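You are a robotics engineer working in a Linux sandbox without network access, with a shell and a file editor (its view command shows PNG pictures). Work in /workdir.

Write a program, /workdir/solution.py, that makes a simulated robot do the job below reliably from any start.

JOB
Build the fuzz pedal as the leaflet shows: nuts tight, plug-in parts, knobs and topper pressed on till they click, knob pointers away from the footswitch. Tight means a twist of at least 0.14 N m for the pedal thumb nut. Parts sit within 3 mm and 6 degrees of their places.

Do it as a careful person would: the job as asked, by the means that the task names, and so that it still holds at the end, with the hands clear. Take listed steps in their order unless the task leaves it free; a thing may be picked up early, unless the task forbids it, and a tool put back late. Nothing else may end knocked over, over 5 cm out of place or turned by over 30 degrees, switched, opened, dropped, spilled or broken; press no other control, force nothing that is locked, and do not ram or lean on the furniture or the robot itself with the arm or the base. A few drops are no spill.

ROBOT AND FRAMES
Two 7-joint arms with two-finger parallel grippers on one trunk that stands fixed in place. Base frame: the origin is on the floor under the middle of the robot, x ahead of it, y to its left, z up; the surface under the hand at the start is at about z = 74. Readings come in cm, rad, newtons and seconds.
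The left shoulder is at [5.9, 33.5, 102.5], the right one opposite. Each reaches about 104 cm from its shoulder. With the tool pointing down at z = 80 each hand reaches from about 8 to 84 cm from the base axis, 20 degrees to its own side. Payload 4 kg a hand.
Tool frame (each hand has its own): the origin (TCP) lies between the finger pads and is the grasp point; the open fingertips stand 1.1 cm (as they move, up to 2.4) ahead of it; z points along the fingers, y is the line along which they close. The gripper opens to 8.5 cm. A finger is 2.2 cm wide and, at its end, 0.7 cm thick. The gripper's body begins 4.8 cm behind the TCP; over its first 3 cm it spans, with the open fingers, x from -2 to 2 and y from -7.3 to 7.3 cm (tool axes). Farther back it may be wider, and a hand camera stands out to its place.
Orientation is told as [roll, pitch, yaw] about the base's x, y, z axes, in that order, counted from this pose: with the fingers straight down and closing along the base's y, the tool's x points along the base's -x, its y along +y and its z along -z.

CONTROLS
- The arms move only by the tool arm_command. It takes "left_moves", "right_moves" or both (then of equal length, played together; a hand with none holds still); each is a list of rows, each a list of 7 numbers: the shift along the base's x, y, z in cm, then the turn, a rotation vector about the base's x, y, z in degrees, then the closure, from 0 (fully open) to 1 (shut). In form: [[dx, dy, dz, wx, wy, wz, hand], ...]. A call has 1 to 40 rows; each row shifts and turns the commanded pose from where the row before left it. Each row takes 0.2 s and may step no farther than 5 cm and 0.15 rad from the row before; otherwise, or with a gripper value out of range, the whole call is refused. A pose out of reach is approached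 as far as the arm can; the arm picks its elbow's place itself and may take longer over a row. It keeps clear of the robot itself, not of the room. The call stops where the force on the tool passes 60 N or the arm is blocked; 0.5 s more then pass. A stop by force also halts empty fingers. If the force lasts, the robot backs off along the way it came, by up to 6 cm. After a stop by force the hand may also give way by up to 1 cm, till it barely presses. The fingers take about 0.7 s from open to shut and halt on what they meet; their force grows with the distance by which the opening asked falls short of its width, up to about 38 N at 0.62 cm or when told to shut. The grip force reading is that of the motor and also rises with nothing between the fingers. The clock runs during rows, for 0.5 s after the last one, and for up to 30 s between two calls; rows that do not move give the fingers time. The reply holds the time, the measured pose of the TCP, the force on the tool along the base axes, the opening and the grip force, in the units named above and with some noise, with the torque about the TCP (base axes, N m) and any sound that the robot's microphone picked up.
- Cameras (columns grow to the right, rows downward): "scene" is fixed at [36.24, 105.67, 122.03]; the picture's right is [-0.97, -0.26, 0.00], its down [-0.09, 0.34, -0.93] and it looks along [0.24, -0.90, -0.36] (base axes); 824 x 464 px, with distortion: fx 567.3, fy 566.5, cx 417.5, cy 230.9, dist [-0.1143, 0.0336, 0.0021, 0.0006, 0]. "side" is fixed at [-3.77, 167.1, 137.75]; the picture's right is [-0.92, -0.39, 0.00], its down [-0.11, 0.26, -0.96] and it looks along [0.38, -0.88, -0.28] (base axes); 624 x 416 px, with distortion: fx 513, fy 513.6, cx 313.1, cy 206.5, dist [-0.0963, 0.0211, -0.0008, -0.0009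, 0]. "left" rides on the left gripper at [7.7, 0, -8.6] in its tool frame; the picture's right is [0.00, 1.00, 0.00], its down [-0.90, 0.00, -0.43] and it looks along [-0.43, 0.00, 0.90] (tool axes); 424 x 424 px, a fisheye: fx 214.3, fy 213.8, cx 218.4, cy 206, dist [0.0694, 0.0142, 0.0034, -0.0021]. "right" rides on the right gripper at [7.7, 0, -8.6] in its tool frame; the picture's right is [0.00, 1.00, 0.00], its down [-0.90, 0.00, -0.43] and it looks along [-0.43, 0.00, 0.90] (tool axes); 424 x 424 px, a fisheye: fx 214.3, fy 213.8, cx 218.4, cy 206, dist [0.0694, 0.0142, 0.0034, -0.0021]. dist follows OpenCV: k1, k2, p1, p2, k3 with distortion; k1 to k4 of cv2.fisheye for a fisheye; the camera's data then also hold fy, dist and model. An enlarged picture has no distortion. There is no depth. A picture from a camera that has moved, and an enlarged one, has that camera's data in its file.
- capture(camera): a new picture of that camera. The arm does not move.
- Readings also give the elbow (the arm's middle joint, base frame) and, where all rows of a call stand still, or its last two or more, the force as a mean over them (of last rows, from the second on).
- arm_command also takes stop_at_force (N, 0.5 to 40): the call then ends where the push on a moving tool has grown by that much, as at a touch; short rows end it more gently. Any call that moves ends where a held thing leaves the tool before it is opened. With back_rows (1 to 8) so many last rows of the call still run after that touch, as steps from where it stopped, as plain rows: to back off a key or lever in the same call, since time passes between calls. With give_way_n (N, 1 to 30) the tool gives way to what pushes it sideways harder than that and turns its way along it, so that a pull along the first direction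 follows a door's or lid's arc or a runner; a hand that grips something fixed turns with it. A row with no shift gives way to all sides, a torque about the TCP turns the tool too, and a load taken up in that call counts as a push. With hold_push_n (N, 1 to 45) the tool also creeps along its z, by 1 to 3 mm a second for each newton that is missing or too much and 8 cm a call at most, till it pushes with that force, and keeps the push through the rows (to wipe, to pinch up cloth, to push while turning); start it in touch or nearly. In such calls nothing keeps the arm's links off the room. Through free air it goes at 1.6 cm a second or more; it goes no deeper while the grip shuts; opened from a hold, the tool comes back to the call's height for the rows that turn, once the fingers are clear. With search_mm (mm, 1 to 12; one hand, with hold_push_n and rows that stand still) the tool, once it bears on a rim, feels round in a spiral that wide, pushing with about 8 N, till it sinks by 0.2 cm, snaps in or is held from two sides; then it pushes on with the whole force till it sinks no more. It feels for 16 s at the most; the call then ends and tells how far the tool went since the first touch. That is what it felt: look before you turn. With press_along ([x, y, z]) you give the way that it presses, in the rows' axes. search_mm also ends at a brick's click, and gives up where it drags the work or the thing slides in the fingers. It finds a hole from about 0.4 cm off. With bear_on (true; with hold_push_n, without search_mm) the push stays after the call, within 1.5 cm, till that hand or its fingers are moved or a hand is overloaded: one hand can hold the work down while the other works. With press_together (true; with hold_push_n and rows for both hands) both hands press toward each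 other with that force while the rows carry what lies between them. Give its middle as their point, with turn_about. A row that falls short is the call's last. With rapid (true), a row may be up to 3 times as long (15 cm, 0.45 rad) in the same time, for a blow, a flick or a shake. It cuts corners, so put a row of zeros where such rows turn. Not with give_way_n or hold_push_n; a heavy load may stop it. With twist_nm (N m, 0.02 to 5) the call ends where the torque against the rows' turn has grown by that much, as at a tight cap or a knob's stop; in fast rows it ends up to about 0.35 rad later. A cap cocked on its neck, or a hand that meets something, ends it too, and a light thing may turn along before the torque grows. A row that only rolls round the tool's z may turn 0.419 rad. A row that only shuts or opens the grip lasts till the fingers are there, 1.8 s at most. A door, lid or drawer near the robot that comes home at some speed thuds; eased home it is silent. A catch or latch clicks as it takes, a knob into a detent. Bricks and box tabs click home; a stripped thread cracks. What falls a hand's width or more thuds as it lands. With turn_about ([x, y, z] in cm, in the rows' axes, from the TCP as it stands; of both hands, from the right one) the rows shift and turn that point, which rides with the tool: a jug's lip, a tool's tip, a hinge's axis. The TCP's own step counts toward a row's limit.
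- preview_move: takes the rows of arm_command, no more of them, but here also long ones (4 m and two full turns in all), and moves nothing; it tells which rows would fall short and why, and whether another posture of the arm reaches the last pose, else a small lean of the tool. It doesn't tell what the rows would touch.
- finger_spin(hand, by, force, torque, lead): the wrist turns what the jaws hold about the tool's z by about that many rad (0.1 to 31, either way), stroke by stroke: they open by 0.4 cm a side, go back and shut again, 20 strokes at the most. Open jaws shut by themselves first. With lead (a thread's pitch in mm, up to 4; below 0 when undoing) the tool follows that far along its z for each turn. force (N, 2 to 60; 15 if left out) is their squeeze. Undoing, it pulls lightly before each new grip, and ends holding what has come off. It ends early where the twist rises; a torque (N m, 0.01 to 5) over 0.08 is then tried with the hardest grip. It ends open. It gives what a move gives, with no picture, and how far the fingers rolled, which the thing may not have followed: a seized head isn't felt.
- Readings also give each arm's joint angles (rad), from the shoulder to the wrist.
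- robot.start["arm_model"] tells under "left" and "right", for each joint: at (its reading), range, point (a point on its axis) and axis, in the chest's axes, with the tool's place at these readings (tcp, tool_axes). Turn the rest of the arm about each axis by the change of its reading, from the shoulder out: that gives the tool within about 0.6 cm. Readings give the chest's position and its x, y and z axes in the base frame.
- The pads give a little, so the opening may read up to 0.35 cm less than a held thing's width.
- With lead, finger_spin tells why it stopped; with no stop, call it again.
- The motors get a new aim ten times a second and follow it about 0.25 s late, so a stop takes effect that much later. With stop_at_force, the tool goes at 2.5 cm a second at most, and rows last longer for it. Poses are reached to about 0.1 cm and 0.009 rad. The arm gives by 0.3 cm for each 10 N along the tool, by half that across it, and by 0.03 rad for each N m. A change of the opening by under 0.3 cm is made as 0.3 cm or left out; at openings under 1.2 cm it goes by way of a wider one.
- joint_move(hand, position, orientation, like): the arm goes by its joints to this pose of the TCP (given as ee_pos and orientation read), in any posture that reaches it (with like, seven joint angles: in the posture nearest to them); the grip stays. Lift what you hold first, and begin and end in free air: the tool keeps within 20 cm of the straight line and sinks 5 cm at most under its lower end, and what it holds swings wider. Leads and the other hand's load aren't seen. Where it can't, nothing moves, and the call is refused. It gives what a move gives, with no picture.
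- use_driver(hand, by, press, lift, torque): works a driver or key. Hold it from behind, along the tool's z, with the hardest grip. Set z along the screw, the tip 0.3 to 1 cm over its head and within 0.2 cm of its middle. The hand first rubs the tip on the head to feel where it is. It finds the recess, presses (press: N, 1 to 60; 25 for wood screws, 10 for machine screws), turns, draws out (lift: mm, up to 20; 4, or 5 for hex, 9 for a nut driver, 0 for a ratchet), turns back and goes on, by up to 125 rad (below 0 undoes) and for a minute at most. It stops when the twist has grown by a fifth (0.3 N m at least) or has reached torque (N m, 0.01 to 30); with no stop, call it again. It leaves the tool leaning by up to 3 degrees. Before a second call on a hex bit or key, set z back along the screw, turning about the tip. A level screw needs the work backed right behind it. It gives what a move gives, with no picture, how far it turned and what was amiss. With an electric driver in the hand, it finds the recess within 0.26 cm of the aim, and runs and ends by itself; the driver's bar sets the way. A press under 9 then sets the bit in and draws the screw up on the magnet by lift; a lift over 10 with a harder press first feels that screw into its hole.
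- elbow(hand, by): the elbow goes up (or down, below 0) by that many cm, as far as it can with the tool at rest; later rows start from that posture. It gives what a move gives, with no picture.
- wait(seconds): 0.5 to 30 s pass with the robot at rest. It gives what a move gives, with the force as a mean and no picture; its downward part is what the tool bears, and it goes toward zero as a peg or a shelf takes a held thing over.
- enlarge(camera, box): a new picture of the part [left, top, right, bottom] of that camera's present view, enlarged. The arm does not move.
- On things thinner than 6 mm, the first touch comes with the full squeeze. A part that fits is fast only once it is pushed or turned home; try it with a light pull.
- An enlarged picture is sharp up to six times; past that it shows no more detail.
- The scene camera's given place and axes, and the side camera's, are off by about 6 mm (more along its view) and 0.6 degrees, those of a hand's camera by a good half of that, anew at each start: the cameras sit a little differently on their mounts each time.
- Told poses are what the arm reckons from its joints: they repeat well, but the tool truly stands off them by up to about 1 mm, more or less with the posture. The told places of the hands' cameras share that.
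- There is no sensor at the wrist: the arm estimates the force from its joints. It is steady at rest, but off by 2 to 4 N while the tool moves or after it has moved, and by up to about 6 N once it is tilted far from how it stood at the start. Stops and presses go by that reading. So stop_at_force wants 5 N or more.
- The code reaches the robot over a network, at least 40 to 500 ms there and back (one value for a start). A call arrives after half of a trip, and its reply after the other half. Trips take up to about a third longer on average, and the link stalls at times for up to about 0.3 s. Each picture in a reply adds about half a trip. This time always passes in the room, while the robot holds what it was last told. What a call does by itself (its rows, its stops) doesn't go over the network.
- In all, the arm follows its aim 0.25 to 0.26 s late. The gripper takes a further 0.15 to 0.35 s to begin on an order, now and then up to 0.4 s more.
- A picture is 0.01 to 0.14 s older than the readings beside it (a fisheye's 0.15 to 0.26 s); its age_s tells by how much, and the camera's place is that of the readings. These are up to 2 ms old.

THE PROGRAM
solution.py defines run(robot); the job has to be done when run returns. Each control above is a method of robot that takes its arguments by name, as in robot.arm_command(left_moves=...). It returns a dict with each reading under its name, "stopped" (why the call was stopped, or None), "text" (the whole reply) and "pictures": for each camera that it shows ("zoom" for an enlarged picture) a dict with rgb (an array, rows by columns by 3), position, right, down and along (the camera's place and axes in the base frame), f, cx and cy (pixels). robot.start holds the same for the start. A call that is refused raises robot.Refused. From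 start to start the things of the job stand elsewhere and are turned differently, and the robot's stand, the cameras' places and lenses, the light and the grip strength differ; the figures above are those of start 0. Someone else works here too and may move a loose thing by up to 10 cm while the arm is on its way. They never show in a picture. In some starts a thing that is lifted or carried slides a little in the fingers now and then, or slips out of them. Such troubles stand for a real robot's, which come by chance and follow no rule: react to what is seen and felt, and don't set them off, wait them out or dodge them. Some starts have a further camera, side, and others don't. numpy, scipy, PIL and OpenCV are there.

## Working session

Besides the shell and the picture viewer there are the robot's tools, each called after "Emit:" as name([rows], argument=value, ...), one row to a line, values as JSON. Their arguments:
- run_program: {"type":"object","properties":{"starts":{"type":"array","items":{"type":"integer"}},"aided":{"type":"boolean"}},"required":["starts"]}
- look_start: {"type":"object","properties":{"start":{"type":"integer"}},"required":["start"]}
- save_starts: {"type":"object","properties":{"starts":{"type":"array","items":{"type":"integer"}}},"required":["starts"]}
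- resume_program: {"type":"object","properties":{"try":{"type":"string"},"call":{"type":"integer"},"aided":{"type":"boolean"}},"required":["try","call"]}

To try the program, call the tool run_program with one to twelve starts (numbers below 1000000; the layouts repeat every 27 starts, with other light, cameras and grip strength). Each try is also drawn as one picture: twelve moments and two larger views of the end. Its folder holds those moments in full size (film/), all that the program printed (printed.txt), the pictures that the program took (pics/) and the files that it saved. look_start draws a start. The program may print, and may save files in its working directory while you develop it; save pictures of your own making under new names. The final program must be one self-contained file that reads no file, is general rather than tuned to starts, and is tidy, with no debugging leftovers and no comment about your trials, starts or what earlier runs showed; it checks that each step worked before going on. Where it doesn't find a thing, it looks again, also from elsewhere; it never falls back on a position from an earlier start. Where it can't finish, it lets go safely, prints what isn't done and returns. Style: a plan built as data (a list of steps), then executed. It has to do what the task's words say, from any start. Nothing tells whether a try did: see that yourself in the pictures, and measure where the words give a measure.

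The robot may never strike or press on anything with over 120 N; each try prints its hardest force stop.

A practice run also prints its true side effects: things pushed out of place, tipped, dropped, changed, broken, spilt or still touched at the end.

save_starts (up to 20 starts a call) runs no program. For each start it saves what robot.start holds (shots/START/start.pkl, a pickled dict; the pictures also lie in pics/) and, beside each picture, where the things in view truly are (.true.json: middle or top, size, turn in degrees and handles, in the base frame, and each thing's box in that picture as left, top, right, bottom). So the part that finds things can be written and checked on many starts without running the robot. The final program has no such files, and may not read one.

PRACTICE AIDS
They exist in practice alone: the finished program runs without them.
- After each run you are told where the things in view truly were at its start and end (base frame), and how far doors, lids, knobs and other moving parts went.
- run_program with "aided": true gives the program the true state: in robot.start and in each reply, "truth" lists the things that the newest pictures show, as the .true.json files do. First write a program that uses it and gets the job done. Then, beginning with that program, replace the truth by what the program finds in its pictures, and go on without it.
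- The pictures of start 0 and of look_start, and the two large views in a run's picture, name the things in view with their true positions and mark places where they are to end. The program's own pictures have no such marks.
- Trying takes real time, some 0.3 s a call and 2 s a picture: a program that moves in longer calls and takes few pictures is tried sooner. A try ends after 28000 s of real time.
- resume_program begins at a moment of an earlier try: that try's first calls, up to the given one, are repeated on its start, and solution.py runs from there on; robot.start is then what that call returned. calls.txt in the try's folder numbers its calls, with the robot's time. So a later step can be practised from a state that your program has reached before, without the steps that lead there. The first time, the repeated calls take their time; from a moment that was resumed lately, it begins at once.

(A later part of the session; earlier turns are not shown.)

```bash
cd /workdir && cat src/p00_head.py src/p30_hands.py
```

```text
"""Builds the fuzz pedal of the leaflet with two arms and their hand cameras.

Lengths are in cm and angles in rad. A pose is a 4 x 4 matrix. A part's own z points up as it
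sits in the pedal; the pedal's own x points from the footswitch to the knobs.
"""
import itertools
from contextlib import suppress
from dataclasses import dataclass
from functools import cache, cached_property

import cv2
import numpy as np
from scipy import ndimage
from scipy.spatial.transform import Rotation

X, Y, Z = np.eye(3)
DEG = np.pi / 180


# ---------------------------------------------------------------------------- poses

def unit(v):
    v = np.asarray(v, float)
    return v / np.maximum(np.linalg.norm(v, axis=-1, keepdims=True), 1e-9)


def rot(vector):
    return cv2.Rodrigues(np.asarray(vector, float))[0]


def rotvec(matrix):
    return Rotation.from_matrix(matrix[:3, :3]).as_rotvec()


def pose(position=(0, 0, 0), axes=None):
    out = np.eye(4)
    out[:3, 3] = position
    if axes is not None:
        out[:3, :3] = axes
    return out


def inv(T):
    return pose(-T[:3, :3].T @ T[:3, 3], T[:3, :3].T)


def at(T, points):
    return np.asarray(points, float) @ T[:3, :3].T + T[:3, 3]


def shifted(T, shift):
    return pose(T[:3, 3] + shift, T[:3, :3])


def turned(T, vector, about):
    R = rot(vector)
    return pose(about + R @ (T[:3, 3] - about), R @ T[:3, :3])


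def angle(a, b):
    return float(np.arccos(np.clip(unit(a) @ unit(b), -1, 1)))


def turn_between(a, b):
    """The shortest turn that takes direction a to direction b, as a rotation vector."""
    axis = np.cross(a, b)
    if np.linalg.norm(axis) < 1e-8:
        axis = np.cross(a, X if abs(unit(a)[0]) < 0.9 else Y)
    return unit(axis) * angle(a, b)


def heading(yaw):
    return np.array([np.cos(yaw), np.sin(yaw), 0.0])


def yaw_of(v):
    return float(np.arctan2(v[1], v[0]))


def wrap(a):
    return (a + np.pi) % (2 * np.pi) - np.pi


def flat(v):
    return np.array([v[0], v[1], 0.0])


def level(T):
    return pose(T[:3, 3], rot(turn_between(T[:3, 2], Z)) @ T[:3, :3])


def gap(a, b):
    return float(np.linalg.norm(a[:3, 3] - b[:3, 3]))


def swivel(a, b):
    return float(np.linalg.norm(rotvec(inv(a) @ b)))

# ---------------------------------------------------------------------------- arms and cameras

TOOL_DOWN = np.diag([-1.0, 1.0, -1.0])
MOUNT = pose([7.69, 0, -8.59], np.stack([Y, unit([-0.9027, 0, -0.4303]), unit([-0.4303, 0, 0.9027])], 1))
UPPER_ARM, FOREARM, WRIST_TO_TCP = 42.1, 31.4, 31.0
FULL_STRETCH = 72.6
CARRY_LEVEL = 88.0
EASY_POSTURE = [0, 0.3, 0, 1.8, 0, 1.0, 0]


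class Trouble(Exception):
    """A step did not go as it should."""


class OutOfReach(Trouble):
    """An arm cannot get where it would have to be."""


class Rig:
    """The robot and its latest readings."""

    def __init__(self, robot):
        self.robot, self.readings, self.sounds = robot, dict(robot.start), ""
        self.hands = [Hand(self, "left"), Hand(self, "right")]

    def call(self, control, **arguments):
        try:
            reply = getattr(self.robot, control)(**arguments)
        except self.robot.Refused as refusal:
            raise Trouble(f"{control} was refused: {refusal}") from None
        self.readings.update(reply)
        self.sounds += reply["text"].partition("heard:")[2].partition("\n")[0]
        return reply

    def heard(self, *sounds):
        return any(sound in self.sounds for sound in sounds)


class Hand:
    def __init__(self, rig, name):
        self.rig, self.name = rig, name
        self.side = 1 if name == "left" else -1
        self.shoulder = np.add(rig.readings["arm_model"][name]["point"][1], rig.readings["chest position"])
        self.lens = rig.readings["pictures"][name]
        self.mount, self.aim, self.closure, self.load = MOUNT, self.pose, 0.0, None
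        self.home = pose(self.shoulder + [40, 12 * self.side, -2], tool_axes(0, 10 * DEG))

    def reading(self, what):
        return np.array(self.rig.readings[f"{self.name}_{what}"], float)

    @property
    def pose(self):
        return pose(self.reading("ee_pos"), Rotation.from_euler("xyz", self.reading("orientation")).as_matrix() @ TOOL_DOWN)

    @property
    def opening(self):
        return float(self.reading("opening"))

    @property
    def burdened(self):
        return self.load is not None and self.load.kind in PLATES

    @property
    def wound_up(self):
        """Whether the elbow has swung far out or the wrist has come round the other way."""
        joints = self.reading("joint angles")
        return abs(joints[2]) > 1.7 or joints[5] < -0.8 or abs(joints[6]) > 2.9

    # The arm, taken with its elbow up.

    def forearm(self, position, pointing):
        """The forearm's axes (up, across, along) and the distance from shoulder to wrist."""
        span = position - WRIST_TO_TCP * pointing - self.shoulder
        stretch, out = np.linalg.norm(span), unit(span)
        dip = np.arccos(np.clip((FOREARM ** 2 + stretch ** 2 - UPPER_ARM ** 2) / (2 * FOREARM * stretch), -1, 1))
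        up = unit(Z - out[2] * out)
        along, up = np.cos(dip) * out - np.sin(dip) * up, np.sin(dip) * out + np.cos(dip) * up
        return np.stack([up, np.cross(along, up), along], 1), stretch

    def untwisted(self, position, pointing):
        axes = self.forearm(position, pointing)[0]
        return rot(turn_between(axes[:, 2], pointing)) @ axes

    def twist(self, T):
        """The tool's roll against the forearm: 0 with the camera on top."""
        return yaw_of(self.untwisted(T[:3, 3], T[:3, 2]).T @ T[:3, 0])

    def strain(self, T):
        """How near a pose is to the ends of the arm's range: 0 when easy, infinite when beyond."""
        axes, stretch = self.forearm(T[:3, 3], T[:3, 2])
        up, across, along = T[:3, 2] @ axes
        bend, twist = np.arccos(np.clip(along, -1, 1)), self.twist(T)
        last_joint = twist + np.arctan(across / (-up + 1e-9)) * min(1, bend / 0.5)
        excess = np.array([(stretch - 69) / (FULL_STRETCH - 69), (38 - stretch) / 8, (bend - 1.7) / 0.25,
                           (max(abs(twist), abs(last_joint)) - 2.0) / 0.75])
        if excess.max() > 1:
            return np.inf
        return float((np.maximum(excess, 0) ** 2).sum() + max(0, 1 - bend / 0.3) * 0.5)

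    def sweep(self, start, end, twist):
        """Poses from start to end, one a row, that never roll the wrist past its stop."""
        swing, target = turn_between(start[:3, 2], end[:3, 2]), self.twist(end)

        def between(s):
            position = start[:3, 3] + s * (end[:3, 3] - start[:3, 3])
            axes = self.untwisted(position, rot(s * swing) @ start[:3, 2])
            return pose(position, axes @ rot((twist + s * (target - twist)) * Z))

        count = max(1, int(np.ceil(max(gap(start, end) / 4.5, np.linalg.norm(swing) / 0.14))))
        while True:
            poses = [start] + [between((k + 1) / count) for k in range(count)]
            worst = max(swivel(a, b) for a, b in zip(poses, poses[1:])) / 0.145
            if worst <= 1:
                return poses[1:]
            count = max(count + 1, int(count * worst))

    def present_twist(self):
        joints = self.reading("joint angles")
        felt, twist = self.side * (joints[4] + joints[6]), self.twist(self.aim)
        return twist + 2 * np.pi * round((felt - twist) / (2 * np.pi))

    def overhead(self, T):
        """The pose at carrying height above T, drawn in toward the shoulder if the arm is too short."""
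        T = shifted(T, max(0.0, CARRY_LEVEL + 2 * self.burdened - T[2, 3]) * Z)
        while self.forearm(T[:3, 3], T[:3, 2])[1] > FULL_STRETCH:
            T = shifted(T, 0.3 * unit(flat(self.shoulder + WRIST_TO_TCP * T[:3, 2] - T[:3, 3])))
        return T

    # Commands.

    def follow(self, poses, rest=0, **options):
        """Sends the tool through the poses and tells why it was stopped, if it was."""
        poses = list(poses) + [poses[-1] if poses else self.aim] * rest
        for first in range(0, len(poses), 40):
            rows, start = [], self.aim
            for before, T in zip([start] + poses[first:], poses[first:first + 40]):
                turn = rotvec(T[:3, :3] @ before[:3, :3].T) / DEG
                rows.append([*map(float, T[:3, 3] - before[:3, 3]), *map(float, turn), self.closure])
            reply = self.rig.call("arm_command", **{f"{self.name}_moves": rows}, **options)
            self.aim, stopped = T, reply["stopped"]
            if "out of reach" in reply["text"]:
                self.aim = self.pose
                raise OutOfReach(f"the {self.name} arm cannot follow")
            if stopped and "row's line" in stopped or not stopped and "hold_push_n" in options:
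                way = unit(options.get("press_along", T[:3, 3] - start[:3, 3]))
                self.aim = shifted(T, way * (way @ (self.pose[:3, 3] - T[:3, 3])))
            elif stopped:
                self.aim = self.pose
            still = rest > 1 and not options and first + 40 >= len(poses)
            if gap(self.aim, self.pose) > (0.35 if still else 1.5) or swivel(self.aim, self.pose) > (0.025 if still else 0.1):
                self.aim = self.pose
            if stopped:
                return stopped
        return None

    def slide(self, T, step=2.5, rest=0, **options):
        """Goes straight to a pose nearby."""
        return self.follow(straight(self.aim, T, step), rest, **options)

    def travel(self, T, rest=3):
        """Goes up to carrying height, across and down to a pose, with the other hand out of the way."""
        for other in self.rig.hands:
            if other is not self and gap(other.aim, other.home) > 1:
                other.go_over(other.home)
        self.go_over(T, rest)

    def go_over(self, T, rest=0):
        with suppress(OutOfReach):
            self.cross_to(T, rest)
            if not self.wound_up:
                return
        self.unwind()
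        self.cross_to(T, rest)

    def unwind(self):
        """Goes home and takes up an easy posture there."""
        with suppress(OutOfReach):
            self.slide(self.overhead(self.aim))
        with suppress(OutOfReach):
            self.follow(self.sweep(self.aim, self.home, self.present_twist()))
        angles = Rotation.from_matrix(self.home[:3, :3] @ TOOL_DOWN).as_euler("xyz")
        self.rig.call("joint_move", hand=self.name, position=self.home[:3, 3].tolist(), orientation=angles.tolist(), like=EASY_POSTURE)
        self.aim = self.pose

    def cross_to(self, T, rest):
        start, end = self.overhead(self.aim), self.overhead(T)
        poses = straight(start, end, 2.5) if self.burdened else self.sweep(start, end, self.present_twist())
        if gap(self.aim, start) > 0.1:
            poses = straight(self.aim, start, 3.5) + [start] + poses
        if gap(end, T) > 0.1:
            poses = poses + [end] + straight(end, T, 3)
        stopped = self.follow(poses, rest)
        if stopped:
            raise Trouble(f"the {self.name} hand was stopped on its way: {stopped}")

    def drag(self, T):
        """Draws what the fingers hold over the mat, making up for how far the arm lags behind under the load."""
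        if self.slide(T, 0.5, rest=2, stop_at_force=28):
            return
        lag = flat(T[:3, 3] - self.pose[:3, 3])
        if not self.follow([shifted(self.aim, share * lag) for share in (0.3, 0.6, 1, 1, 1, 1, 0.5, 0, 0)]):
            self.aim = T

    def viewpoint(self, target, eye):
        """A tool pose that has the camera at eye, or as near it as the arm gets, and shows the target."""
        azimuth = yaw_of(eye - self.shoulder)
        for back in np.arange(0, 40, 1.5):
            place = eye - back * heading(azimuth)
            for tilt in np.array([15, 20, 25, 30, 35, 40]) * DEG:
                axes = tool_axes(azimuth, tilt)
                T = pose(place - axes @ self.mount[:3, 3], axes)
                if self.strain(T) < 0.7 and angle(target - place, T[:3, 2]) < 46 * DEG:
                    return T
        raise OutOfReach(f"the {self.name} hand cannot look at {np.round(target, 1)}")

    def set_opening(self, width, now=True):
        self.closure = float(np.clip(1 - width / FULL_OPENING, 0, 1))
        if now:
            self.follow([self.aim])

    def calibrate(self):
        """Finds how the camera really sits on its mount from where it sees the finger pads."""
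        toward = unit(MOUNT[:3, 3])
        for shift in (0 * X, -12 * X, 10 * X - 12 * self.side * Y):
            self.go_over(shifted(self.home, shift))
            views = []
            for width in (1.8, FULL_OPENING):
                self.set_opening(width)
                self.follow([], 2)
                tip, half = tip_of(self.opening), self.opening / 2 + 1
                view = self.look(at(self.pose, list(itertools.product((-1.1, 1.1), (-half, half), (tip, tip - 3.8)))), 0.5)
                view.camera, view.screens = MOUNT, []
                views.append(view)
            pads = [pad_marks(view.opening) for view in views]
            depths = [pose(d * toward) for d in np.arange(-1.4, 1.4, 0.08)]
            start = scan(views, pads, depths, lattice(1.1, 0, 0.04) @ rot(turn_between(Z, toward)).T, 0.05)[0][1]
            fits = [fit(views, pads, shifted(start, d * Z), 0.12, (0.5, 0.5, 0.5, 0.012, 0.012, 0.012), np.eye(4))
                    for d in np.arange(-0.6, 0.61, 0.15)]
            result = max(fits, key=lambda each: each.score)
            if result.score > 0.7:
                self.mount = inv(result.pose) @ MOUNT
                return
        raise Trouble(f"the {self.name} camera does not show the finger pads clearly")

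    def look(self, points, margin=0.0):
        """An enlarged picture of the given places."""
        tool = self.pose
        camera = tool @ self.mount
        p = at(inv(camera), np.atleast_2d(points))
        p = np.concatenate([p + margin * d for d in (X, -X, Y, -Y)])
        off_axis = np.maximum(np.hypot(p[:, 0], p[:, 1]), 1e-6)
        theta = np.arctan2(off_axis, p[:, 2])
        bent = theta * np.polyval([*self.lens["dist"][::-1], 1], theta ** 2)
        uv = p[:, :2] * (self.lens["f"] * bent / off_axis)[:, None] + [self.lens["cx"], self.lens["cy"]]
        size = len(self.lens["rgb"])
        half = np.clip(np.ptp(uv, axis=0).max() / 2, size / 12, size / 2.6)
        middle = np.clip((uv.min(0) + uv.max(0)) / 2, half, size - half)
        box = [round(float(v)) for v in (*(middle - half), *(middle + half))]
        picture = self.rig.call("enlarge", camera=self.name, box=box)["pictures"]["zoom"]
        return View(picture, camera, tool, self.opening)


def straight(start, end, step):
    shift, turn = end[:3, 3] - start[:3, 3], rotvec(end[:3, :3] @ start[:3, :3].T)
    count = max(1, int(np.ceil(max(np.linalg.norm(shift) / step, np.linalg.norm(turn) / 0.1))))
    return [pose(start[:3, 3] + s * shift, rot(s * turn) @ start[:3, :3]) for s in np.arange(1, count + 1) / count]


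def tool_axes(azimuth, tilt):
    """The tool leaning by tilt, its fingers pointing along azimuth, the camera on top."""
    return rot((azimuth + np.pi) * Z) @ rot(tilt * Y) @ TOOL_DOWN
```

```bash
cd /workdir && cat src/p50_grasps.py
```

```text
# ---------------------------------------------------------------------------- how to hold a part

AZIMUTHS = np.arange(24) * 15 * DEG
TILTS = np.arange(-55, 56, 5) * DEG
STEEPEST = 58 * DEG
CLEARANCE = 0.08
HOVER = 4.0

# Where the middle of a grip may lie on the pad: across it, and inward from its tip.
ON_PAD = np.array(list(itertools.product(np.arange(-6, 7) * 0.15, np.arange(-4, 8) * 0.15)))


@dataclass(eq=False)
class Grip:
    """A way to pinch a part, in its own axes: the patch is where the pads may touch, around the middle."""
    middle: np.ndarray
    jaw: np.ndarray
    width: float
    patch: np.ndarray
    size: float
    cost: float = 0.0
    rough: bool = False


def flat_grip(middle, jaw, width, first, second, cost=0.0):
    """A grip on two flat faces that reach as far as the vectors first and second."""
    steps = np.linspace(-0.9, 0.9, 9)
    patch = np.array([a * first + b * second for a in steps for b in steps])
    size = 2.4 * np.sqrt(np.linalg.norm(first) * np.linalg.norm(second))
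    return Grip(np.array(middle, float), jaw, width, patch, size, cost)


def grips(kind, T):
    """The ways to pinch a part that lies in the pose T."""
    if kind.round:
        width, low, high = BARRELS[kind]
        line, upward = np.linspace(low - high, high - low, 21)[:, None] / 2 * Z, T[2, :3]
        if abs(upward[2]) > 0.995:
            jaws = [unit(flat(heading(azimuth) @ T[:3, :3])) for azimuth in AZIMUTHS[:12]]
        else:
            jaws = [rot(roll * DEG * Z) @ unit(np.cross(Z, upward)) for roll in (0, -15, 15, -30, 30)]
        found = [Grip((low + high) / 2 * Z, jaw, width, line, high - low) for jaw in jaws]
        ends = kind.hull[:, 2]
        return found + [flat_grip((ends.max() + ends.min()) / 2 * Z, Z, np.ptp(ends), 0.3 * width * X, 0.3 * width * Y, 1.0)]
    if kind is MODULE:
        return [flat_grip(0 * Z, Y, 2.2, 0.6 * X, 0.65 * Z), flat_grip(0 * Z, X, 1.2, 1.1 * Y, 0.65 * Z),
                flat_grip(-0.25 * Z, Z, 1.8, 0.8 * Y, 0.2 * X, 1.0)]
    if kind is BATTERY:
        return [flat_grip(0 * Z, Y, 4.8, 1.3 * X, 0.85 * Z), flat_grip(0 * Z, X, 2.6, 1.3 * Y, 0.85 * Z),
                flat_grip(0 * Z, Z, 1.7, 1.3 * Y, 1.3 * X)]
    if kind is BOARD:
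        return [flat_grip((*FOOTSWITCH, BOARD_TOP + 0.9), Y, 1.8, 0.9 * X, 0.9 * Z)]
    if kind is FRAME:
        return [flat_grip((x, y, 3.2), Y, 0.25, 1.0 * X, 0.8 * Z, abs(x) / 8) for x in (-4, -3, 0, 3, 4) for y in (-6.375, 6.375)]
    return [flat_grip((0.5, 0, FACE_TOP + 2.05), rot(roll * DEG * Y) @ X, 0.7, 0.9 * Y, rot(roll * DEG * Y) @ (0.8 * Z), abs(roll) / 40)
            for roll in (0, -10, 10, -20, 20, -30, 30)]


def rough_grips(kind, T):
    """Level pinches from all sides, for a part that is hemmed in; it turns as the fingers shut."""
    found, points = [], kind.hull
    for azimuth in AZIMUTHS[:12]:
        jaw, across = heading(azimuth) @ T[:3, :3], heading(azimuth + np.pi / 2) @ T[:3, :3]
        middle = jaw * ((points @ jaw).max() + (points @ jaw).min()) / 2
        found.append(flat_grip(middle, jaw, np.ptp(points @ jaw), 0.4 * across, 0.4 * T[2, :3], 3.0))
        found[-1].rough = True
    return found


def pad_places(width):
    return np.stack([ON_PAD[:, 0], 0 * ON_PAD[:, 0], tip_of(width) - ON_PAD[:, 1]], 1)


def looseness(grip, held_axes):
    """For each place on the pad, a cost for how little of the grip's patch the pad covers."""
    patch = grip.patch @ held_axes.T
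    inside = np.minimum(PAD_HALF - 0.05 - abs(patch[:, 0] + ON_PAD[:, :1]), ON_PAD[:, 1:] - patch[:, 2])
    shares = np.array([(inside > 0).mean(1), np.clip(inside / 0.3, 0, 1).mean(1)])
    touched, covered = grip.size * (shares if np.ptp(grip.patch[:, :2]) == 0 else np.sqrt(shares))
    cost = 8 * np.maximum(0, 1 - covered / min(grip.size, 2.4)) ** 2 + 0.5 * ON_PAD[:, 0] ** 2 + grip.cost
    return np.where(touched > 0.42, cost, np.inf)


@cache
def gripper_points(width, opening, shut_too):
    """Points on the fingers as they shut from opening to width, and points on the rest of the gripper."""
    boxes, reach = gripper_boxes(opening), tip_of(width) - tip_of(opening)
    tips = [boxes[k].skin(0.3) + reach * Z for k in (7, 8, 12, 13)] + [gripper_boxes(width)[k].skin(0.3) for k in (7, 12) if shut_too]
    rest = [box.skin(1.1 if box.ends[0, 2] > -14 else 2.5) for k, box in enumerate(boxes) if k not in (7, 8, 12, 13)]
    return np.concatenate(tips), np.concatenate(rest)


@dataclass
class Move:
    """A part's way from one pose to another in one grasp; held is its pose in the tool's frame."""
    cost: float
    hand: Hand
    grip: Grip
    held: np.ndarray
    opening: float
    target: np.ndarray


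class Planner:
    """Chooses the hand, the grasp and, if one grasp will not do, a place to set the part down in between."""

    def __init__(self, bench, thing, obstacles=None):
        self.bench, self.thing, self.kind = bench, thing, thing.kind
        if obstacles is None:
            obstacles = [t for t in bench.things if t is not thing] + (self.bulk_of(thing) if self.kind in PLATES else [])
        self.chart = bench.heights(obstacles)
        self.charts = [cv2.dilate(self.chart, disc(margin)).ravel() for margin in (0.1, 0.3, 0.8)]
        self.sites = {}

    @staticmethod
    def bulk_of(thing):
        """A big part as an obstacle to the fingers that take it; they may reach under the face plate's handle."""
        solids = [s for s in thing.kind.shape.solid if thing.kind is not FACE or not isinstance(s, Box) or s.ends[0, 2] < FACE_TOP]
        return [Thing(Kind("bulk", Shape(bulk=solids), ()), thing.pose)]

    def room(self, points, axes, origins, chart):
        """For each origin of the tool, how far the lowest of the points stays over a chart."""
        points = points @ axes.T
        points = points[points[:, 2] < self.bench.table + 14 - origins[:, 2].min()]
        if not len(points):
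            return np.full(len(origins), 9.0)
        index = (np.round(points[:, :2] / CELL).astype(np.int32) @ [EXTENT[1], 1])[:, None] + np.ravel_multi_index(cells(origins), EXTENT)
        return (points[:, 2:].astype(np.float32) - chart.take(index, mode="clip")).min(0) + origins[:, 2]

    def site(self, middle, axes, width, opening):
        """For each hand and place on the pad, the cost of having the tool there with the given axes."""
        key = (np.round(middle, 1).tobytes(), np.round(axes * 50).astype(int).tobytes(), width, opening)
        if key not in self.sites:
            self.sites[key] = None
            tool = pose(middle - axes @ [0, 0, tip_of(width)], axes)
            strains = np.array([max(hand.strain(shifted(tool, z * Z)) for z in (0, HOVER)) for hand in self.bench.rig.hands])
            if strains.min() < np.inf:
                origins = middle - pad_places(width) @ axes.T
                tips, rest = gripper_points(width, opening, self.kind not in PLATES)
                tight, wide = (self.room(tips, axes, origins, chart) for chart in self.charts[:2])
                body = np.repeat(self.room(rest, axes, origins[1::3], self.charts[2]), 3)
                cost = 1.5 * (wide < CLEARANCE) + 4 * np.maximum(0, 0.2 - tight) + np.maximum(0, 1.2 - body)
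                cost = np.where((tight > CLEARANCE) & (body > 0.3), cost + (angle(axes[:, 2], -Z) / STEEPEST) ** 2, np.inf)
                if cost.min() < np.inf:
                    self.sites[key] = 1.5 * strains[:, None] + cost
        return self.sites[key]

    def picks(self, T, ways=None):
        """The grasps of the part in the pose T: grip, the part's axes in the tool, opening, costs."""
        found = []
        for grip in ways or grips(self.kind, T):
            for sign, tilt in itertools.product((1, -1), TILTS):
                jaw = sign * T[:3, :3] @ grip.jaw
                ahead = unit(jaw[2] * jaw - Z)
                axes = np.stack([np.cross(jaw, ahead), jaw, ahead], 1) @ rot(-tilt * Y)
                if abs(jaw[2]) > 0.55 or -axes[2, 2] < np.cos(STEEPEST):
                    continue
                for spare, worry in ((1.0, 0.0), (0.6, 1.0)):
                    opening = max(grip.width + spare, 1.25)
                    costs = self.site(at(T, grip.middle), axes, grip.width, opening)
                    if costs is not None:
                        costs = costs + looseness(grip, axes.T @ T[:3, :3]) + worry + 3 * abs(jaw[2]) * (self.kind is not FACE)
                        if costs.min() < np.inf:
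                            found.append((grip, axes.T @ T[:3, :3], opening, costs))
        return sorted(found, key=lambda pick: pick[3].min())

    def transfer(self, picks, targets, leaning=None):
        """The cheapest move that takes one of the picks to one of the target poses, or None.

        leaning gives the cost of the tool's axes at the target.
        """
        best, turns = None, np.array([T[:3, :3] for T in targets])
        for grip, held_axes, opening, pick_costs in picks:
            if best and pick_costs.min() >= best.cost:
                break
            tools = turns @ held_axes.T
            for k in np.flatnonzero((-tools[:, 2, 2] > np.cos(STEEPEST)) & (abs(tools[:, 2, 1]) < 0.55)):
                extra = leaning(tools[k]) if leaning else 0.0
                if extra + pick_costs.min() >= (best.cost if best else np.inf):
                    continue
                costs = self.site(at(targets[k], grip.middle), tools[k], grip.width, max(grip.width + 0.6, 1.25))
                if costs is not None:
                    costs = costs + pick_costs + extra
                    hand, place = np.unravel_index(costs.argmin(), costs.shape)
                    if costs.min() < (best.cost if best else np.inf):
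                        held = pose(pad_places(grip.width)[place] - held_axes @ grip.middle, held_axes)
                        best = Move(float(costs.min()), self.bench.rig.hands[hand], grip, held, opening, targets[k])
        return best

    def free_spots(self, keep_out=None):
        """For each hand, the handiest place on the mat with room around it."""
        blocked = abs(self.chart - self.bench.mat.place[2]) > 0.1
        room = cv2.distanceTransform((~blocked).astype(np.uint8), cv2.DIST_L2, 3) * CELL
        if keep_out is not None:
            room[keep_out] = 0
        places = np.argwhere(room[::5, ::5] > self.kind.shape.radius + 1.2) * 5
        points = np.column_stack([places * CELL + CORNER, np.full(len(places), self.bench.mat.place[2])])
        spots = []
        for hand in self.bench.rig.hands if len(places) else []:
            distance = np.linalg.norm(flat(hand.shoulder) - points * [1, 1, 0], axis=1)
            worth = np.minimum(room[tuple(places.T)], 5.5) - 0.2 * abs(distance - 54) - 0.01 * np.linalg.norm(points - self.thing.place, axis=1)
            spots.append(points[worth.argmax()])
        return spots

    def resting(self, spot, upward):
        """The poses, one for each azimuth, of the part on a spot with the given direction of its own upward."""
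        axes = rot(turn_between(upward, Z))
        height = 0.15 - (self.kind.shape.skin @ axes.T)[:, 2].min()
        return [pose(spot + height * Z, rot(azimuth * Z) @ axes) for azimuth in AZIMUTHS]

    def sides(self, picks):
        """The directions in the part that may point up when it is set down."""
        if not self.kind.round:
            return [X, -X] if self.kind is MODULE else [Z, -Z]
        across = [unit(flat(self.thing.pose[2, :3]))] * bool(abs(self.thing.pose[2, 2]) < 0.95)
        for grip, held_axes, _, _ in picks:
            side = -unit(flat(held_axes[2]))
            if abs(grip.jaw[2]) < 0.5 and abs(held_axes[2, 2]) < 0.77 and len(across) < 3 and all(side @ other < 0.8 for other in across):
                across.append(side)
        return across if self.kind is TRANSISTOR else [Z] + [-Z] * bool(self.kind.same) + across

    def route(self, seats, leaning, keep_out=None):
        """The next move toward one of the seats, and whether it ends there."""
        picks = self.picks(self.thing.pose)
        direct = self.transfer(picks, seats, leaning) if self.thing.aligned and seats else None
        if direct and direct.cost < 7 or self.kind in PLATES:
            return direct, True
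        best, best_cost, spots = direct, direct.cost if direct else np.inf, self.free_spots(keep_out)
        for spot in spots:
            for upward in self.sides(picks):
                for T in self.resting(spot, upward):
                    move = self.transfer(picks, [T])
                    if move and 3 + 0.6 * move.cost < best_cost:
                        cost = 2 + 0.6 * move.cost + self.onward(T, spot, seats, leaning)
                        if cost < best_cost:
                            best, best_cost = move, cost
        if best is None:
            picks = self.picks(self.thing.pose, rough_grips(self.kind, self.thing.pose))
            places = [T for spot in spots for T in self.resting(spot, self.thing.pose[2, :3])]
            return self.transfer(picks, places) if places else None, False
        return best, best is direct

    def onward(self, T, spot, seats, leaning):
        """Roughly what it costs to get the part from a pose between moves to its seat."""
        T = shifted(T, -0.15 * Z)
        upright = self.kind.round and abs(T[2, 2]) > 0.99
        if not seats or upright and (self.kind not in KNOBS or not self.thing.aligned):
            return 1.0 if upright else 3.0
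        picks = self.picks(T, None if upright else grips(self.kind, T)[:1 if self.kind.round else 2])
        move = self.transfer(picks, seats, leaning) if self.kind not in KNOBS or upright else None
        if move or upright:
            return move.cost if move else np.inf
        if self.kind in PRONGS:
            return 15.0
        move = self.transfer(picks, self.resting(spot, Z))
        return 4 + 0.6 * move.cost if move else np.inf


def seat_poses(kind, T):
    """The poses in which a part counts as being in the pose T."""
    alike = [T] + [T @ pose(axes=rot(np.pi * axis)) for axis in kind.same]
    if kind.round and kind not in KNOBS:
        alike = [pose(A[:3, 3], rot(azimuth * Z) @ np.diag([1, 1, 1] if A[2, 2] > 0 else [1, -1, -1])) for A in alike for azimuth in AZIMUTHS]
    return alike


def in_good_view(axes):
    """The cost of the tool's axes at a seat: the camera should look down on it."""
    return 2 * max(0.0, 0.25 - axes[2, 0]) + 10 * max(0.0, -0.2 - axes[2, 0])


def straight_down(axes):
    return 0.0 if -axes[2, 2] > 0.9995 else np.inf
```

```bash
cd /workdir && cat src/p60_handler.py src/p40_bench.py
```

```text
# ---------------------------------------------------------------------------- handling parts

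TOUCH = 6.0
DOWNWARD = [0, 0, -1]

# How a part may sit otherwise than it was taken: nearly as it was, shifted, or turned about the jaws' line too.
AS_TAKEN, SHIFTED, TURNED = (0.05, 0.02, 0.05, 0.002, 0.002, 0.002), (0.2, 0.05, 0.2, 0.002, 0.002, 0.002), (0.2, 0.05, 0.2, 0.02, 0.1, 0.02)
SAGGED = (1, 1, 1, 0.1, 0.1, 0.1)


@dataclass
class Load:
    """A part between the fingers: held is its pose in the tool's frame, origin where it was taken from."""
    kind: Kind
    grip: Grip
    held: np.ndarray
    origin: np.ndarray


def way_in(tool):
    """The direction from which the fingers come to a pose: upward, but square to the jaws."""
    jaw = tool[:3, 1]
    return unit(Z - jaw[2] * jaw)


def centred(held, grip):
    """A part's pose in the tool once the pads have squared it up between them."""
    jaw = held[:3, :3] @ grip.jaw
    held = turned(held, turn_between(jaw, np.sign(jaw[1]) * Y), at(held, grip.middle))
    return shifted(held, -at(held, grip.middle)[1] * Y)


def better(usual, other, margin):
    """The other fit if it beats the usual one by the margin."""
    return other if other.score > usual.score + margin else usual


def pinches(hand, grip):
    return (0.5 if grip.rough else grip.width - min(0.45, 0.6 * grip.width)) < hand.opening < grip.width + 0.25


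class Handler:
    """Picks parts up and sets them down."""

    def __init__(self, rig):
        self.rig, self.bench = rig, Bench(rig)
        self.last_seen = None

    def descend(self, hand, T, force=TOUCH):
        """Goes gently to a pose below and tells how far short of it the tool ends."""
        hand.slide(T, 0.5, stop_at_force=force)
        return float(hand.pose[2, 3] - T[2, 3])

    def sink(self, hand, T):
        """Goes gently straight down to the height of a pose."""
        return self.descend(hand, shifted(hand.aim, (T[2, 3] - hand.aim[2, 3]) * Z))

    def steady(self, hand, T, within=0.05, tries=3):
        """Comes down to a pose nearby, and does so again, allowing for the miss, till it is met well."""
        aim = T
        for _ in range(tries):
            hand.follow(straight(hand.aim, shifted(aim, 0.8 * Z), 1.5) + [shifted(aim, z * Z) for z in (0.8, 0.4, 0)], rest=2)
            miss = T[:3, 3] - hand.pose[:3, 3]
            if np.linalg.norm(flat(miss)) < within and abs(miss[2]) < 0.2:
                break
            aim = shifted(pose(hand.aim[:3, 3], T[:3, :3]), 0.8 * miss)

    def confirm(self, hand, thing):
        """Checks from above that a part still lies where it was, and touches up its pose."""
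        shape, big = thing.kind.shape, thing.kind in PLATES
        view = self.bench.picture(hand, at(thing.pose, shape.skin) if big else thing.place, 1.0 + shape.radius * (not big), [thing])
        slack = (1, 1, 0.5, 0.05, 0.05, 0.1) if big else (0.3, 0.3, 0.01, 0.005, 0.005, 0.1)
        result = refit([view], shape, thing.pose, (0.25, 0.5, 0.8) if big else (0.15, 0.35), slack)
        if result.points > 15:
            if result.score < (0.38 if big else 0.25) or colour_share([view], thing.kind, result.pose) < 0.15 * (not big):
                raise Trouble(f"the {thing.kind.name} is no longer where it was")
            thing.pose = nearest_alike(thing.kind, result.pose, thing.pose)

    def hover(self, T, move):
        """Brings the opened hand over a part in the pose T."""
        tool = T @ inv(move.held)
        move.hand.set_opening(move.opening, now=False)
        move.hand.travel(shifted(tool, HOVER * way_in(tool)))

    def take_hold(self, thing, move):
        hand, tool = move.hand, thing.pose @ inv(move.held)
        self.steady(hand, shifted(tool, 2.2 * way_in(tool)), 0.09, 2)
        if self.descend(hand, shifted(hand.aim, -2.2 * way_in(tool))) > 0.3:
            raise Trouble(f"the fingers met something on their way to the {thing.kind.name}")
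        hand.set_opening(0)
        if not pinches(hand, move.grip):
            raise Trouble(f"the fingers did not get the {thing.kind.name}")

    def pick_up(self, thing, move):
        hand = move.hand
        self.hover(thing.pose, move)
        self.bench.loose.remove(thing)
        self.last_seen = thing.place
        self.confirm(hand, thing)
        self.take_hold(thing, move)
        hand.load = Load(thing.kind, move.grip, centred(inv(hand.pose) @ thing.pose, move.grip), thing.pose)
        stopped = hand.slide(shifted(hand.aim, 2.5 * Z), 0.9)
        if stopped or not pinches(hand, move.grip):
            raise Trouble(f"the {thing.kind.name} did not come up: {stopped}")

    def look_at_load(self, hand):
        """Finds out from a picture how the part really sits between the fingers."""
        load = hand.load
        shape = load.kind.shape
        view = hand.look(at(hand.pose @ load.held, shape.skin), 0.7)
        view.camera, view.screens = hand.mount, [(gripper_shape(hand.opening), np.eye(4))]
        if hand.burdened:
            slack, margin = SAGGED, 0.0
            result = refit([view], shape, load.held, (0.25, 0.5, 0.8), slack)
        else:
            slack, margin = TURNED, 0.07 if load.kind is NUT else 0.17
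            fits = [refit([view], shape, load.held, (0.12, 0.25), each) for each in (AS_TAKEN, SHIFTED, TURNED)]
            result = better(better(fits[0], fits[1], 0.08), fits[2], margin)
        if result.score < 0.55:
            turns = np.arange(-30, 31, 3) * DEG / (3 if hand.burdened else 1)
            poses = [turned(load.held, a * Y, at(load.held, load.grip.middle)) for a in turns]
            start = scan([view], shape, poses, lattice(0.8, 0, 0.06)[:, [0, 2, 1]], 0.08)[0][1]
            result = better(result, refit([view], shape, start, (0.1, 0.3), slack), margin * (result.score > 0.35))
        if result.score < 0.35:
            raise Trouble(f"the {load.kind.name} is not to be seen between the fingers")
        load.held = nearest_alike(load.kind, result.pose, load.held)
        turn = pointer_of([view], load.held) if load.kind in KNOBS else None
        if turn is not None:
            load.held = load.held @ pose(axes=rot(turn * Z))

    def let_go(self, hand):
        """Opens the fingers a little and lifts them clear."""
        hand.set_opening(min(max(hand.opening + 0.75, 1.25), FULL_OPENING))
        hand.load = None
        hand.slide(shifted(hand.aim, 2.5 * way_in(hand.aim)), 0.9)

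    def set_down(self, hand, T):
        """Lays the held part down in the pose T and looks how it has come to rest."""
        kind = hand.load.kind
        hand.travel(shifted(T @ inv(hand.load.held), HOVER * Z))
        with suppress(Trouble):
            self.look_at_load(hand)
        tool = nearest_alike(kind, T, hand.pose @ hand.load.held) @ inv(hand.load.held)
        hand.slide(shifted(tool, 1.5 * Z))
        self.descend(hand, shifted(tool, -0.2 * Z))
        self.let_go(hand)
        self.last_seen = T[:3, 3]
        thing = Thing(kind, T) if kind in PLATES else self.bench.examine(T[:3, 3], [kind], hand)
        if thing is None:
            raise Trouble(f"the {kind.name} did not stay where it was set down")
        if kind in PLATES:
            self.bench.loose.append(thing)
        thing.score = 1.0
        return thing

    def free_hands(self):
        """After a trouble: puts back what is still held, and lifts the hands."""
        for hand in self.rig.hands:
            with suppress(Trouble):
                if hand.load and pinches(hand, hand.load.grip):
                    self.set_down(hand, shifted(hand.load.origin, 0.15 * Z))
            if hand.load:
                self.last_seen = (hand.pose @ hand.load.held)[:3, 3]
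            if hand.load or hand.closure > 0.9:
                self.let_go(hand)


# ---------------------------------------------------------------------------- what is where

TABLE_GUESS = 74.0
NEAR_TILES = [(59, 42), (80, 42), (80, 21), (59, 21), (59, 0), (80, 0), (59, -42), (80, -42), (80, -21), (59, -21)]
WIDER_SEARCH = [([], 0.5), ([(98, -35)], 0.5), ([], 0.2), ([(80, -60), (59, -60), (98, 35), (80, 60), (59, 60)], 0.2), ([], 0.1)]
LIKELY, SURE = 0.48, 0.57


@dataclass(eq=False)
class Thing:
    """A part or fixture. aligned is false while a knob's pointer or the module's pins have not been seen."""
    kind: Kind
    pose: np.ndarray
    aligned: bool = True
    score: float = 1.0

    @property
    def sure(self):
        return self.score > SURE

    @property
    def place(self):
        return self.pose[:3, 3]


@dataclass(eq=False)
class Spot:
    """A place in a survey picture that may hold a small part, with the share of each colour there."""
    strength: float
    place: np.ndarray
    eye: np.ndarray
    colours: dict
    doubtful: bool

    def promise(self, kinds):
        share = max(sum(self.colours[colour] for colour in kind.colours) if kind.colours else 1 for kind in kinds)
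        return self.strength * min(1, 0.4 + 4 * share)


class Bench:
    """Keeps track of the parts, the pedal and whatever else is in the way, and looks for them."""

    def __init__(self, rig):
        self.rig = rig
        self.mat = Thing(MAT, pose([0, 0, TABLE_GUESS + MAT_THICKNESS]))
        self.pedal, self.built, self.astray = None, [(BASE, np.eye(4))], False
        self.loose, self.fixtures, self.tiles, self.examined = [], [], [], []
        self.ready, self.clutter = {}, np.zeros(EXTENT, np.float32)

    @property
    def in_pedal(self):
        return [] if self.pedal is None else [Thing(kind, self.pedal @ seat) for kind, seat in self.built]

    @property
    def things(self):
        return self.loose + self.fixtures + self.in_pedal

    @property
    def table(self):
        return self.mat.place[2] - MAT_THICKNESS

    def floor(self, place):
        """About how high a small part lies at a place: on the topmost plate there, else on the mat or the table."""
        levels = [self.table + 0.8]
        for thing in self.things:
            if thing.kind in SLABS and (abs(at(inv(thing.pose), place)[:2]) < PLATES[thing.kind][0]).all():
                levels.append(thing.place[2] + SLABS[thing.kind])
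        return max(levels)

    def heights(self, things):
        """A map of how high the given things, the mat and the clutter stand on the bench."""
        chart = np.full(EXTENT, self.table, np.float32)
        solids = [at(thing.pose, corners) for thing in things + [self.mat]
                  for corners in thing.kind.shape.corners + PRONGS.get(thing.kind, [])]
        for corners in sorted(solids, key=lambda points: points[:, 2].max()):
            paint(chart, corners, float(corners[:, 2].max()))
        return np.maximum(chart, self.clutter + np.float32(self.table))

    # Pictures.

    def nearer_hand(self, place):
        return min(self.rig.hands, key=lambda hand: np.linalg.norm(hand.shoulder - place))

    def picture(self, hand, points, margin, ignore=()):
        """An enlarged picture of some places that knows which things stand before them."""
        view, points = hand.look(points, margin), np.atleast_2d(points)
        probes = points if len(points) > 1 else points + lattice(margin, 0, margin / 3)
        if hand.load:
            view.screens.append((hand.load.kind.shape, view.tool @ hand.load.held))
        for thing in self.things:
            back = inv(thing.pose)
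            if thing not in ignore and thing.kind not in ignore and thing.kind is not RESTS:
                if thing.kind.shape.hides(at(back, probes), at(back, view.eye), 0).any():
                    view.screens.append((thing.kind.shape, thing.pose))
        return view

    def pictures(self, hand, points, margin, eyes, ignore=()):
        """Pictures from several sides; the eyes are counted outward, leftward and upward from the places."""
        middle = np.atleast_2d(points).mean(0)
        outward = rot(yaw_of(middle - hand.shoulder) * Z)
        views = []
        for eye in eyes:
            hand.travel(hand.viewpoint(middle, middle + outward @ eye))
            views.append(self.picture(hand, points, margin, ignore))
        return views

    # The whole bench.

    def photograph(self, middles):
        for middle in middles:
            place = np.array([*middle, self.mat.place[2] + 0.2])
            hand = self.rig.hands[0 if middle[1] >= 0 else 1]
            hand.travel(hand.viewpoint(place, place + [-2, 0, 32]))
            self.tiles.append(Tile(hand.look(place + lattice(12.5, 0, 12.5)), middle, place[2]))

    def survey(self):
        """Looks over the bench and finds the mat, the pedal and the big parts."""
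        self.tiles, self.examined = [], []
        self.photograph(NEAR_TILES)
        masks, first = colour_masks(mosaic(self.tiles)[0]), self.pedal is None
        if first:
            self.mat.pose, self.fixtures = find_mat(self.tiles, masks, self.mat.place[2]).pose, []
        about_mat = paint(np.zeros(EXTENT, np.uint8), at(self.mat.pose, lattice(1, 0, 1) * [19, 50, 0]), 1) > 0
        *covered, topmost = (kind for kind, _ in self.built if kind in PLATES)
        self.loose = [thing for thing in self.loose if thing.kind not in PLATES]
        for kind in PLATES:
            if kind not in covered and (first or kind is not HOLDER):
                T = self.find_big(kind, masks[kind.colours[0]] & about_mat, PLATES[BASE if kind is topmost else kind][1])
                if T is not None and kind is topmost:
                    self.pedal, self.astray = level(T) if first else nearest_alike(kind, level(T), self.pedal), False
                elif T is not None:
                    (self.fixtures if kind is HOLDER else self.loose).append(Thing(kind, T))
                    self.ready.setdefault(kind, shifted(T, 0.15 * Z))
                    if first and kind in (BOARD, FACE):
                        self.fixtures.append(Thing(RESTS, level(shifted(T, (self.mat.place[2] - T[2, 3]) * Z))))
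        if self.astray or self.pedal is None:
            raise Trouble("the pedal is not to be seen")

    def find_big(self, kind, mask, height):
        """The pose of a big part of the mask's colour, or None; it is looked at closely unless it lies as usual."""
        cover, T = best_patch(mask, PLATES[kind][0], np.arange(-90, 90, 5) * DEG, kind is FRAME)
        T = shifted(T, (self.mat.place[2] + height) * Z)
        found = find_plate([tile.view for tile in self.tiles], kind, T)
        if found.score < 0.55 and cover > 0.2 and kind not in (BASE, HOLDER):
            middle = np.array([*T[:2, 3], self.mat.place[2] + 2])
            views = self.pictures(self.nearer_hand(middle), middle, 13, [(-3, 8, 30), (-3, -8, 30), (5, 0, 30)], list(PLATES))
            found = max(found, find_tipped_plate(views, kind, T, middle), key=lambda result: result.score)
        return found.pose if found.score > 0.4 else None

    def strangers(self):
        """The map of what is neither mat nor table nor a known thing."""
        rgb, source = mosaic(self.tiles)
        masks = colour_masks(rgb)
        strange = (source >= 0) & ~(masks["wood"] | masks["gold"])
        for number, tile in enumerate(self.tiles):
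            strange[tile.window] &= ~(tile.cover(self.things, 0.6) & (source[tile.window] == number))
        strange = paint(strange.astype(np.uint8), at(self.mat.pose, lattice(1, 0, 1) * [16.5, 38.5, 0]), 0)
        strange[:cells(self.mat.place - (MAT_HALF[0] + 2) * X)[0]] = 0
        return strange

    def map_clutter(self):
        """Takes whatever is strange to rise steeply from its rim."""
        strange = cv2.morphologyEx(self.strangers(), cv2.MORPH_OPEN, disc(0.15))
        strange = ndimage.binary_fill_holes(cv2.morphologyEx(strange, cv2.MORPH_CLOSE, disc(0.5))).astype(np.uint8)
        depth = cv2.distanceTransform(strange, cv2.DIST_L2, 3) * CELL
        self.clutter = np.where(strange, 0.8 + 2.5 * depth, 0).astype(np.float32)

    def spots(self, on_plates):
        """Places that may hold a small part; those on or beside other things, or off the table, count for less."""
        known = [fittings(t) if on_plates and t.kind in SLABS else t for t in self.things if t.kind is not RESTS or not on_plates]
        strange = ndimage.binary_fill_holes(cv2.dilate(self.strangers(), disc(0.4)))
        pieces, _ = ndimage.label(strange)
        long = np.array([False] + [max(s.stop - s.start for s in box) * CELL > 7 for box in ndimage.find_objects(pieces)])[pieces]
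        broad = long & (cv2.morphologyEx(strange.astype(np.uint8), cv2.MORPH_OPEN, disc(2.6)) > 0)
        found = []
        for tile in self.tiles:
            for strength, place in tile.spots(known):
                beyond = np.linalg.norm(place - tile.middle) - min(np.linalg.norm(place - t.middle) for t in self.tiles)
                on_mat = at(inv(self.mat.pose), place)[:2]
                corner, off_table = np.linalg.norm(abs(on_mat) - MAT_HALF) < 1.3, on_mat[0] < -MAT_HALF[0] - 4.5
                doubt = 4 if broad[cells(place)] or off_table else 1.6 if corner or long[cells(place)] else 1
                around = colour_masks(tile.view.sample(tile.view.pixels(place + lattice(0.6, 0, 0.1)), tile.view.rgb))
                found.append(Spot(strength / doubt / (1 + beyond / 15), place, tile.view.eye,
                                  {colour: mask.mean() for colour, mask in around.items()}, doubt > 1))
        return found

    # Small parts.

    def examine(self, place, kinds=SMALL_KINDS, hand=None, height=None):
        """Looks closely at a place from three sides and notes the small part that lies there, if any."""
        place = np.array([*place[:2], height or self.floor(place) + 0.5])
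        eyes = [(-3, 7, 21), (-3, -7, 21), (6, 0, 21)]
        views = self.pictures(hand or self.nearer_hand(place), place, 2.8, eyes, ignore=SMALL_KINDS)
        fits = recognise(views, place, kinds)
        if not fits or fits[0][1].score < LIKELY or not self.has_room(*fits[0]):
            return None
        kind, result = fits[0]
        thing = Thing(kind, self.at_rest(views, kind, result.pose), score=result.score)
        if kind is MODULE:
            thing.aligned = hint_share(views, kind, thing.pose) > 0.55
        if kind in KNOBS:
            turn = pointer_of(views, thing.pose)
            thing.aligned = turn is not None and thing.pose[2, 2] > 0.95
            thing.pose = thing.pose @ pose(axes=rot((turn or 0) * Z))
        self.loose = [t for t in self.loose if t.kind in PLATES or gap(t.pose, thing.pose) > 0.9] + [thing]
        return thing

    def has_room(self, kind, result):
        """Whether a loose part can be as fitted: not sunk into a plate, nor afloat, nor where a part is built in."""
        T, points = result.pose, at(result.pose, kind.hull)
        afloat = (points[:, 2] - self.heights(self.things)[cells(points)]).min() > 0.6 and result.score < 0.7
        sunk = T[2, 3] < self.floor(T[:3, 3]) - 0.5
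        return not afloat and not sunk and all(t.kind in PLATES or gap(t.pose, T) > 0.9 for t in self.in_pedal)

    def at_rest(self, views, kind, T):
        """Sets a fitted part square on the mat or the table if it is nearly so."""
        upward = T[2, :3]
        axis = int(abs(upward).argmax())
        ideal = np.sign(upward[axis]) * np.eye(3)[axis]
        if kind.round and abs(upward[2]) < 0.7:
            ideal = unit(flat(upward))
        if angle(upward, ideal) > (8 if kind.round else 5) * DEG:
            return T
        square = T @ pose(axes=rot(turn_between(ideal, upward)))
        lowest = at(square, kind.shape.skin)[:, 2].min()
        supports = [z for z in (self.table, self.table + MAT_THICKNESS, self.floor(T[:3, 3])) if abs(z - lowest) < 0.3]
        square = shifted(square, (supports[0] - lowest if supports else 0) * Z)
        return fit(views, kind.shape, square, 0.1, (0.3, 0.3, 0.001, 0.0001, 0.0001, 0.1)).pose

    def lacking(self, wanted, kinds=SMALL_KINDS, surely=False):
        found = [thing.kind for thing in self.loose if thing.sure or not surely]
        return [kind for kind in kinds if wanted.count(kind) > found.count(kind)]

    def search(self, wanted, least, on_plates):
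        """Examines the spots of at least the given promise till no wanted small part is lacking."""
        spots, misses = self.spots(on_plates), 0
        while (lacking := self.lacking(wanted, surely=True)) and spots and misses < 8:
            spot = max(spots, key=lambda each: each.promise(lacking))
            if spot.promise(lacking) < least:
                break
            spots.remove(spot)
            explained = any(t.kind.shape.hides(at(inv(t.pose), [spot.place]), at(inv(t.pose), spot.eye), 0.4)[0] for t in self.loose)
            if not explained and all(np.linalg.norm(spot.place - other) > 1.5 for other in self.examined):
                found = None
                with suppress(OutOfReach):
                    found = self.examine(spot.place)
                if found and spot.doubtful:
                    found.score -= 0.06
                if not found or np.linalg.norm(flat(found.place - spot.place)) > 0.5:
                    self.examined.append(spot.place)
                misses += not (found and found.sure)
        return not lacking

    def take_stock(self, wanted):
        """Finds the parts that are wanted, looking farther out if need be."""
        begun = self.pedal is not None
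        self.survey()
        for middles, least in WIDER_SEARCH:
            self.photograph(middles)
            if self.search(wanted, least, on_plates=begun):
                break
        for thing in [thing for thing in self.loose if not thing.sure]:
            if sum(t.kind is thing.kind and t.score > thing.score for t in self.loose) >= wanted.count(thing.kind):
                self.loose.remove(thing)
        self.map_clutter()


def fittings(thing):
    """What stands on a plate, and the plate's rim and holes."""
    (x, y), top = PLATES[thing.kind][0], SLABS[thing.kind]
    solids = [solid for solid in thing.kind.shape.solid if solid.skin(99)[:, 2].max() > top + 0.01]
    solids += [Cone(mark.radius, top - 0.1, top, mark.middle[:2]) for mark in thing.kind.shape.drawn if isinstance(mark, Ring)]
    solids += [Box((a * x, a * (x - 0.1)), (b * y, b * (y - 0.1)), (top - 0.1, top)) for a in (-1, 1) for b in (-1, 1)]
    return Thing(Kind("fittings", Shape(bulk=solids), ()), thing.pose)


def nearest_alike(kind, T, reference):
    """Of the poses in which a part looks the same as in T, the one turned least from the reference."""
    alike = [T] + [T @ pose(axes=rot(np.pi * axis)) for axis in kind.same]
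    if kind.round and kind not in KNOBS:
        alike = [pose(A[:3, 3], rot(turn_between(reference[:3, 2], A[:3, 2])) @ reference[:3, :3]) for A in alike]
    return max(alike, key=lambda A: np.trace(A[:3, :3].T @ reference[:3, :3]))
```

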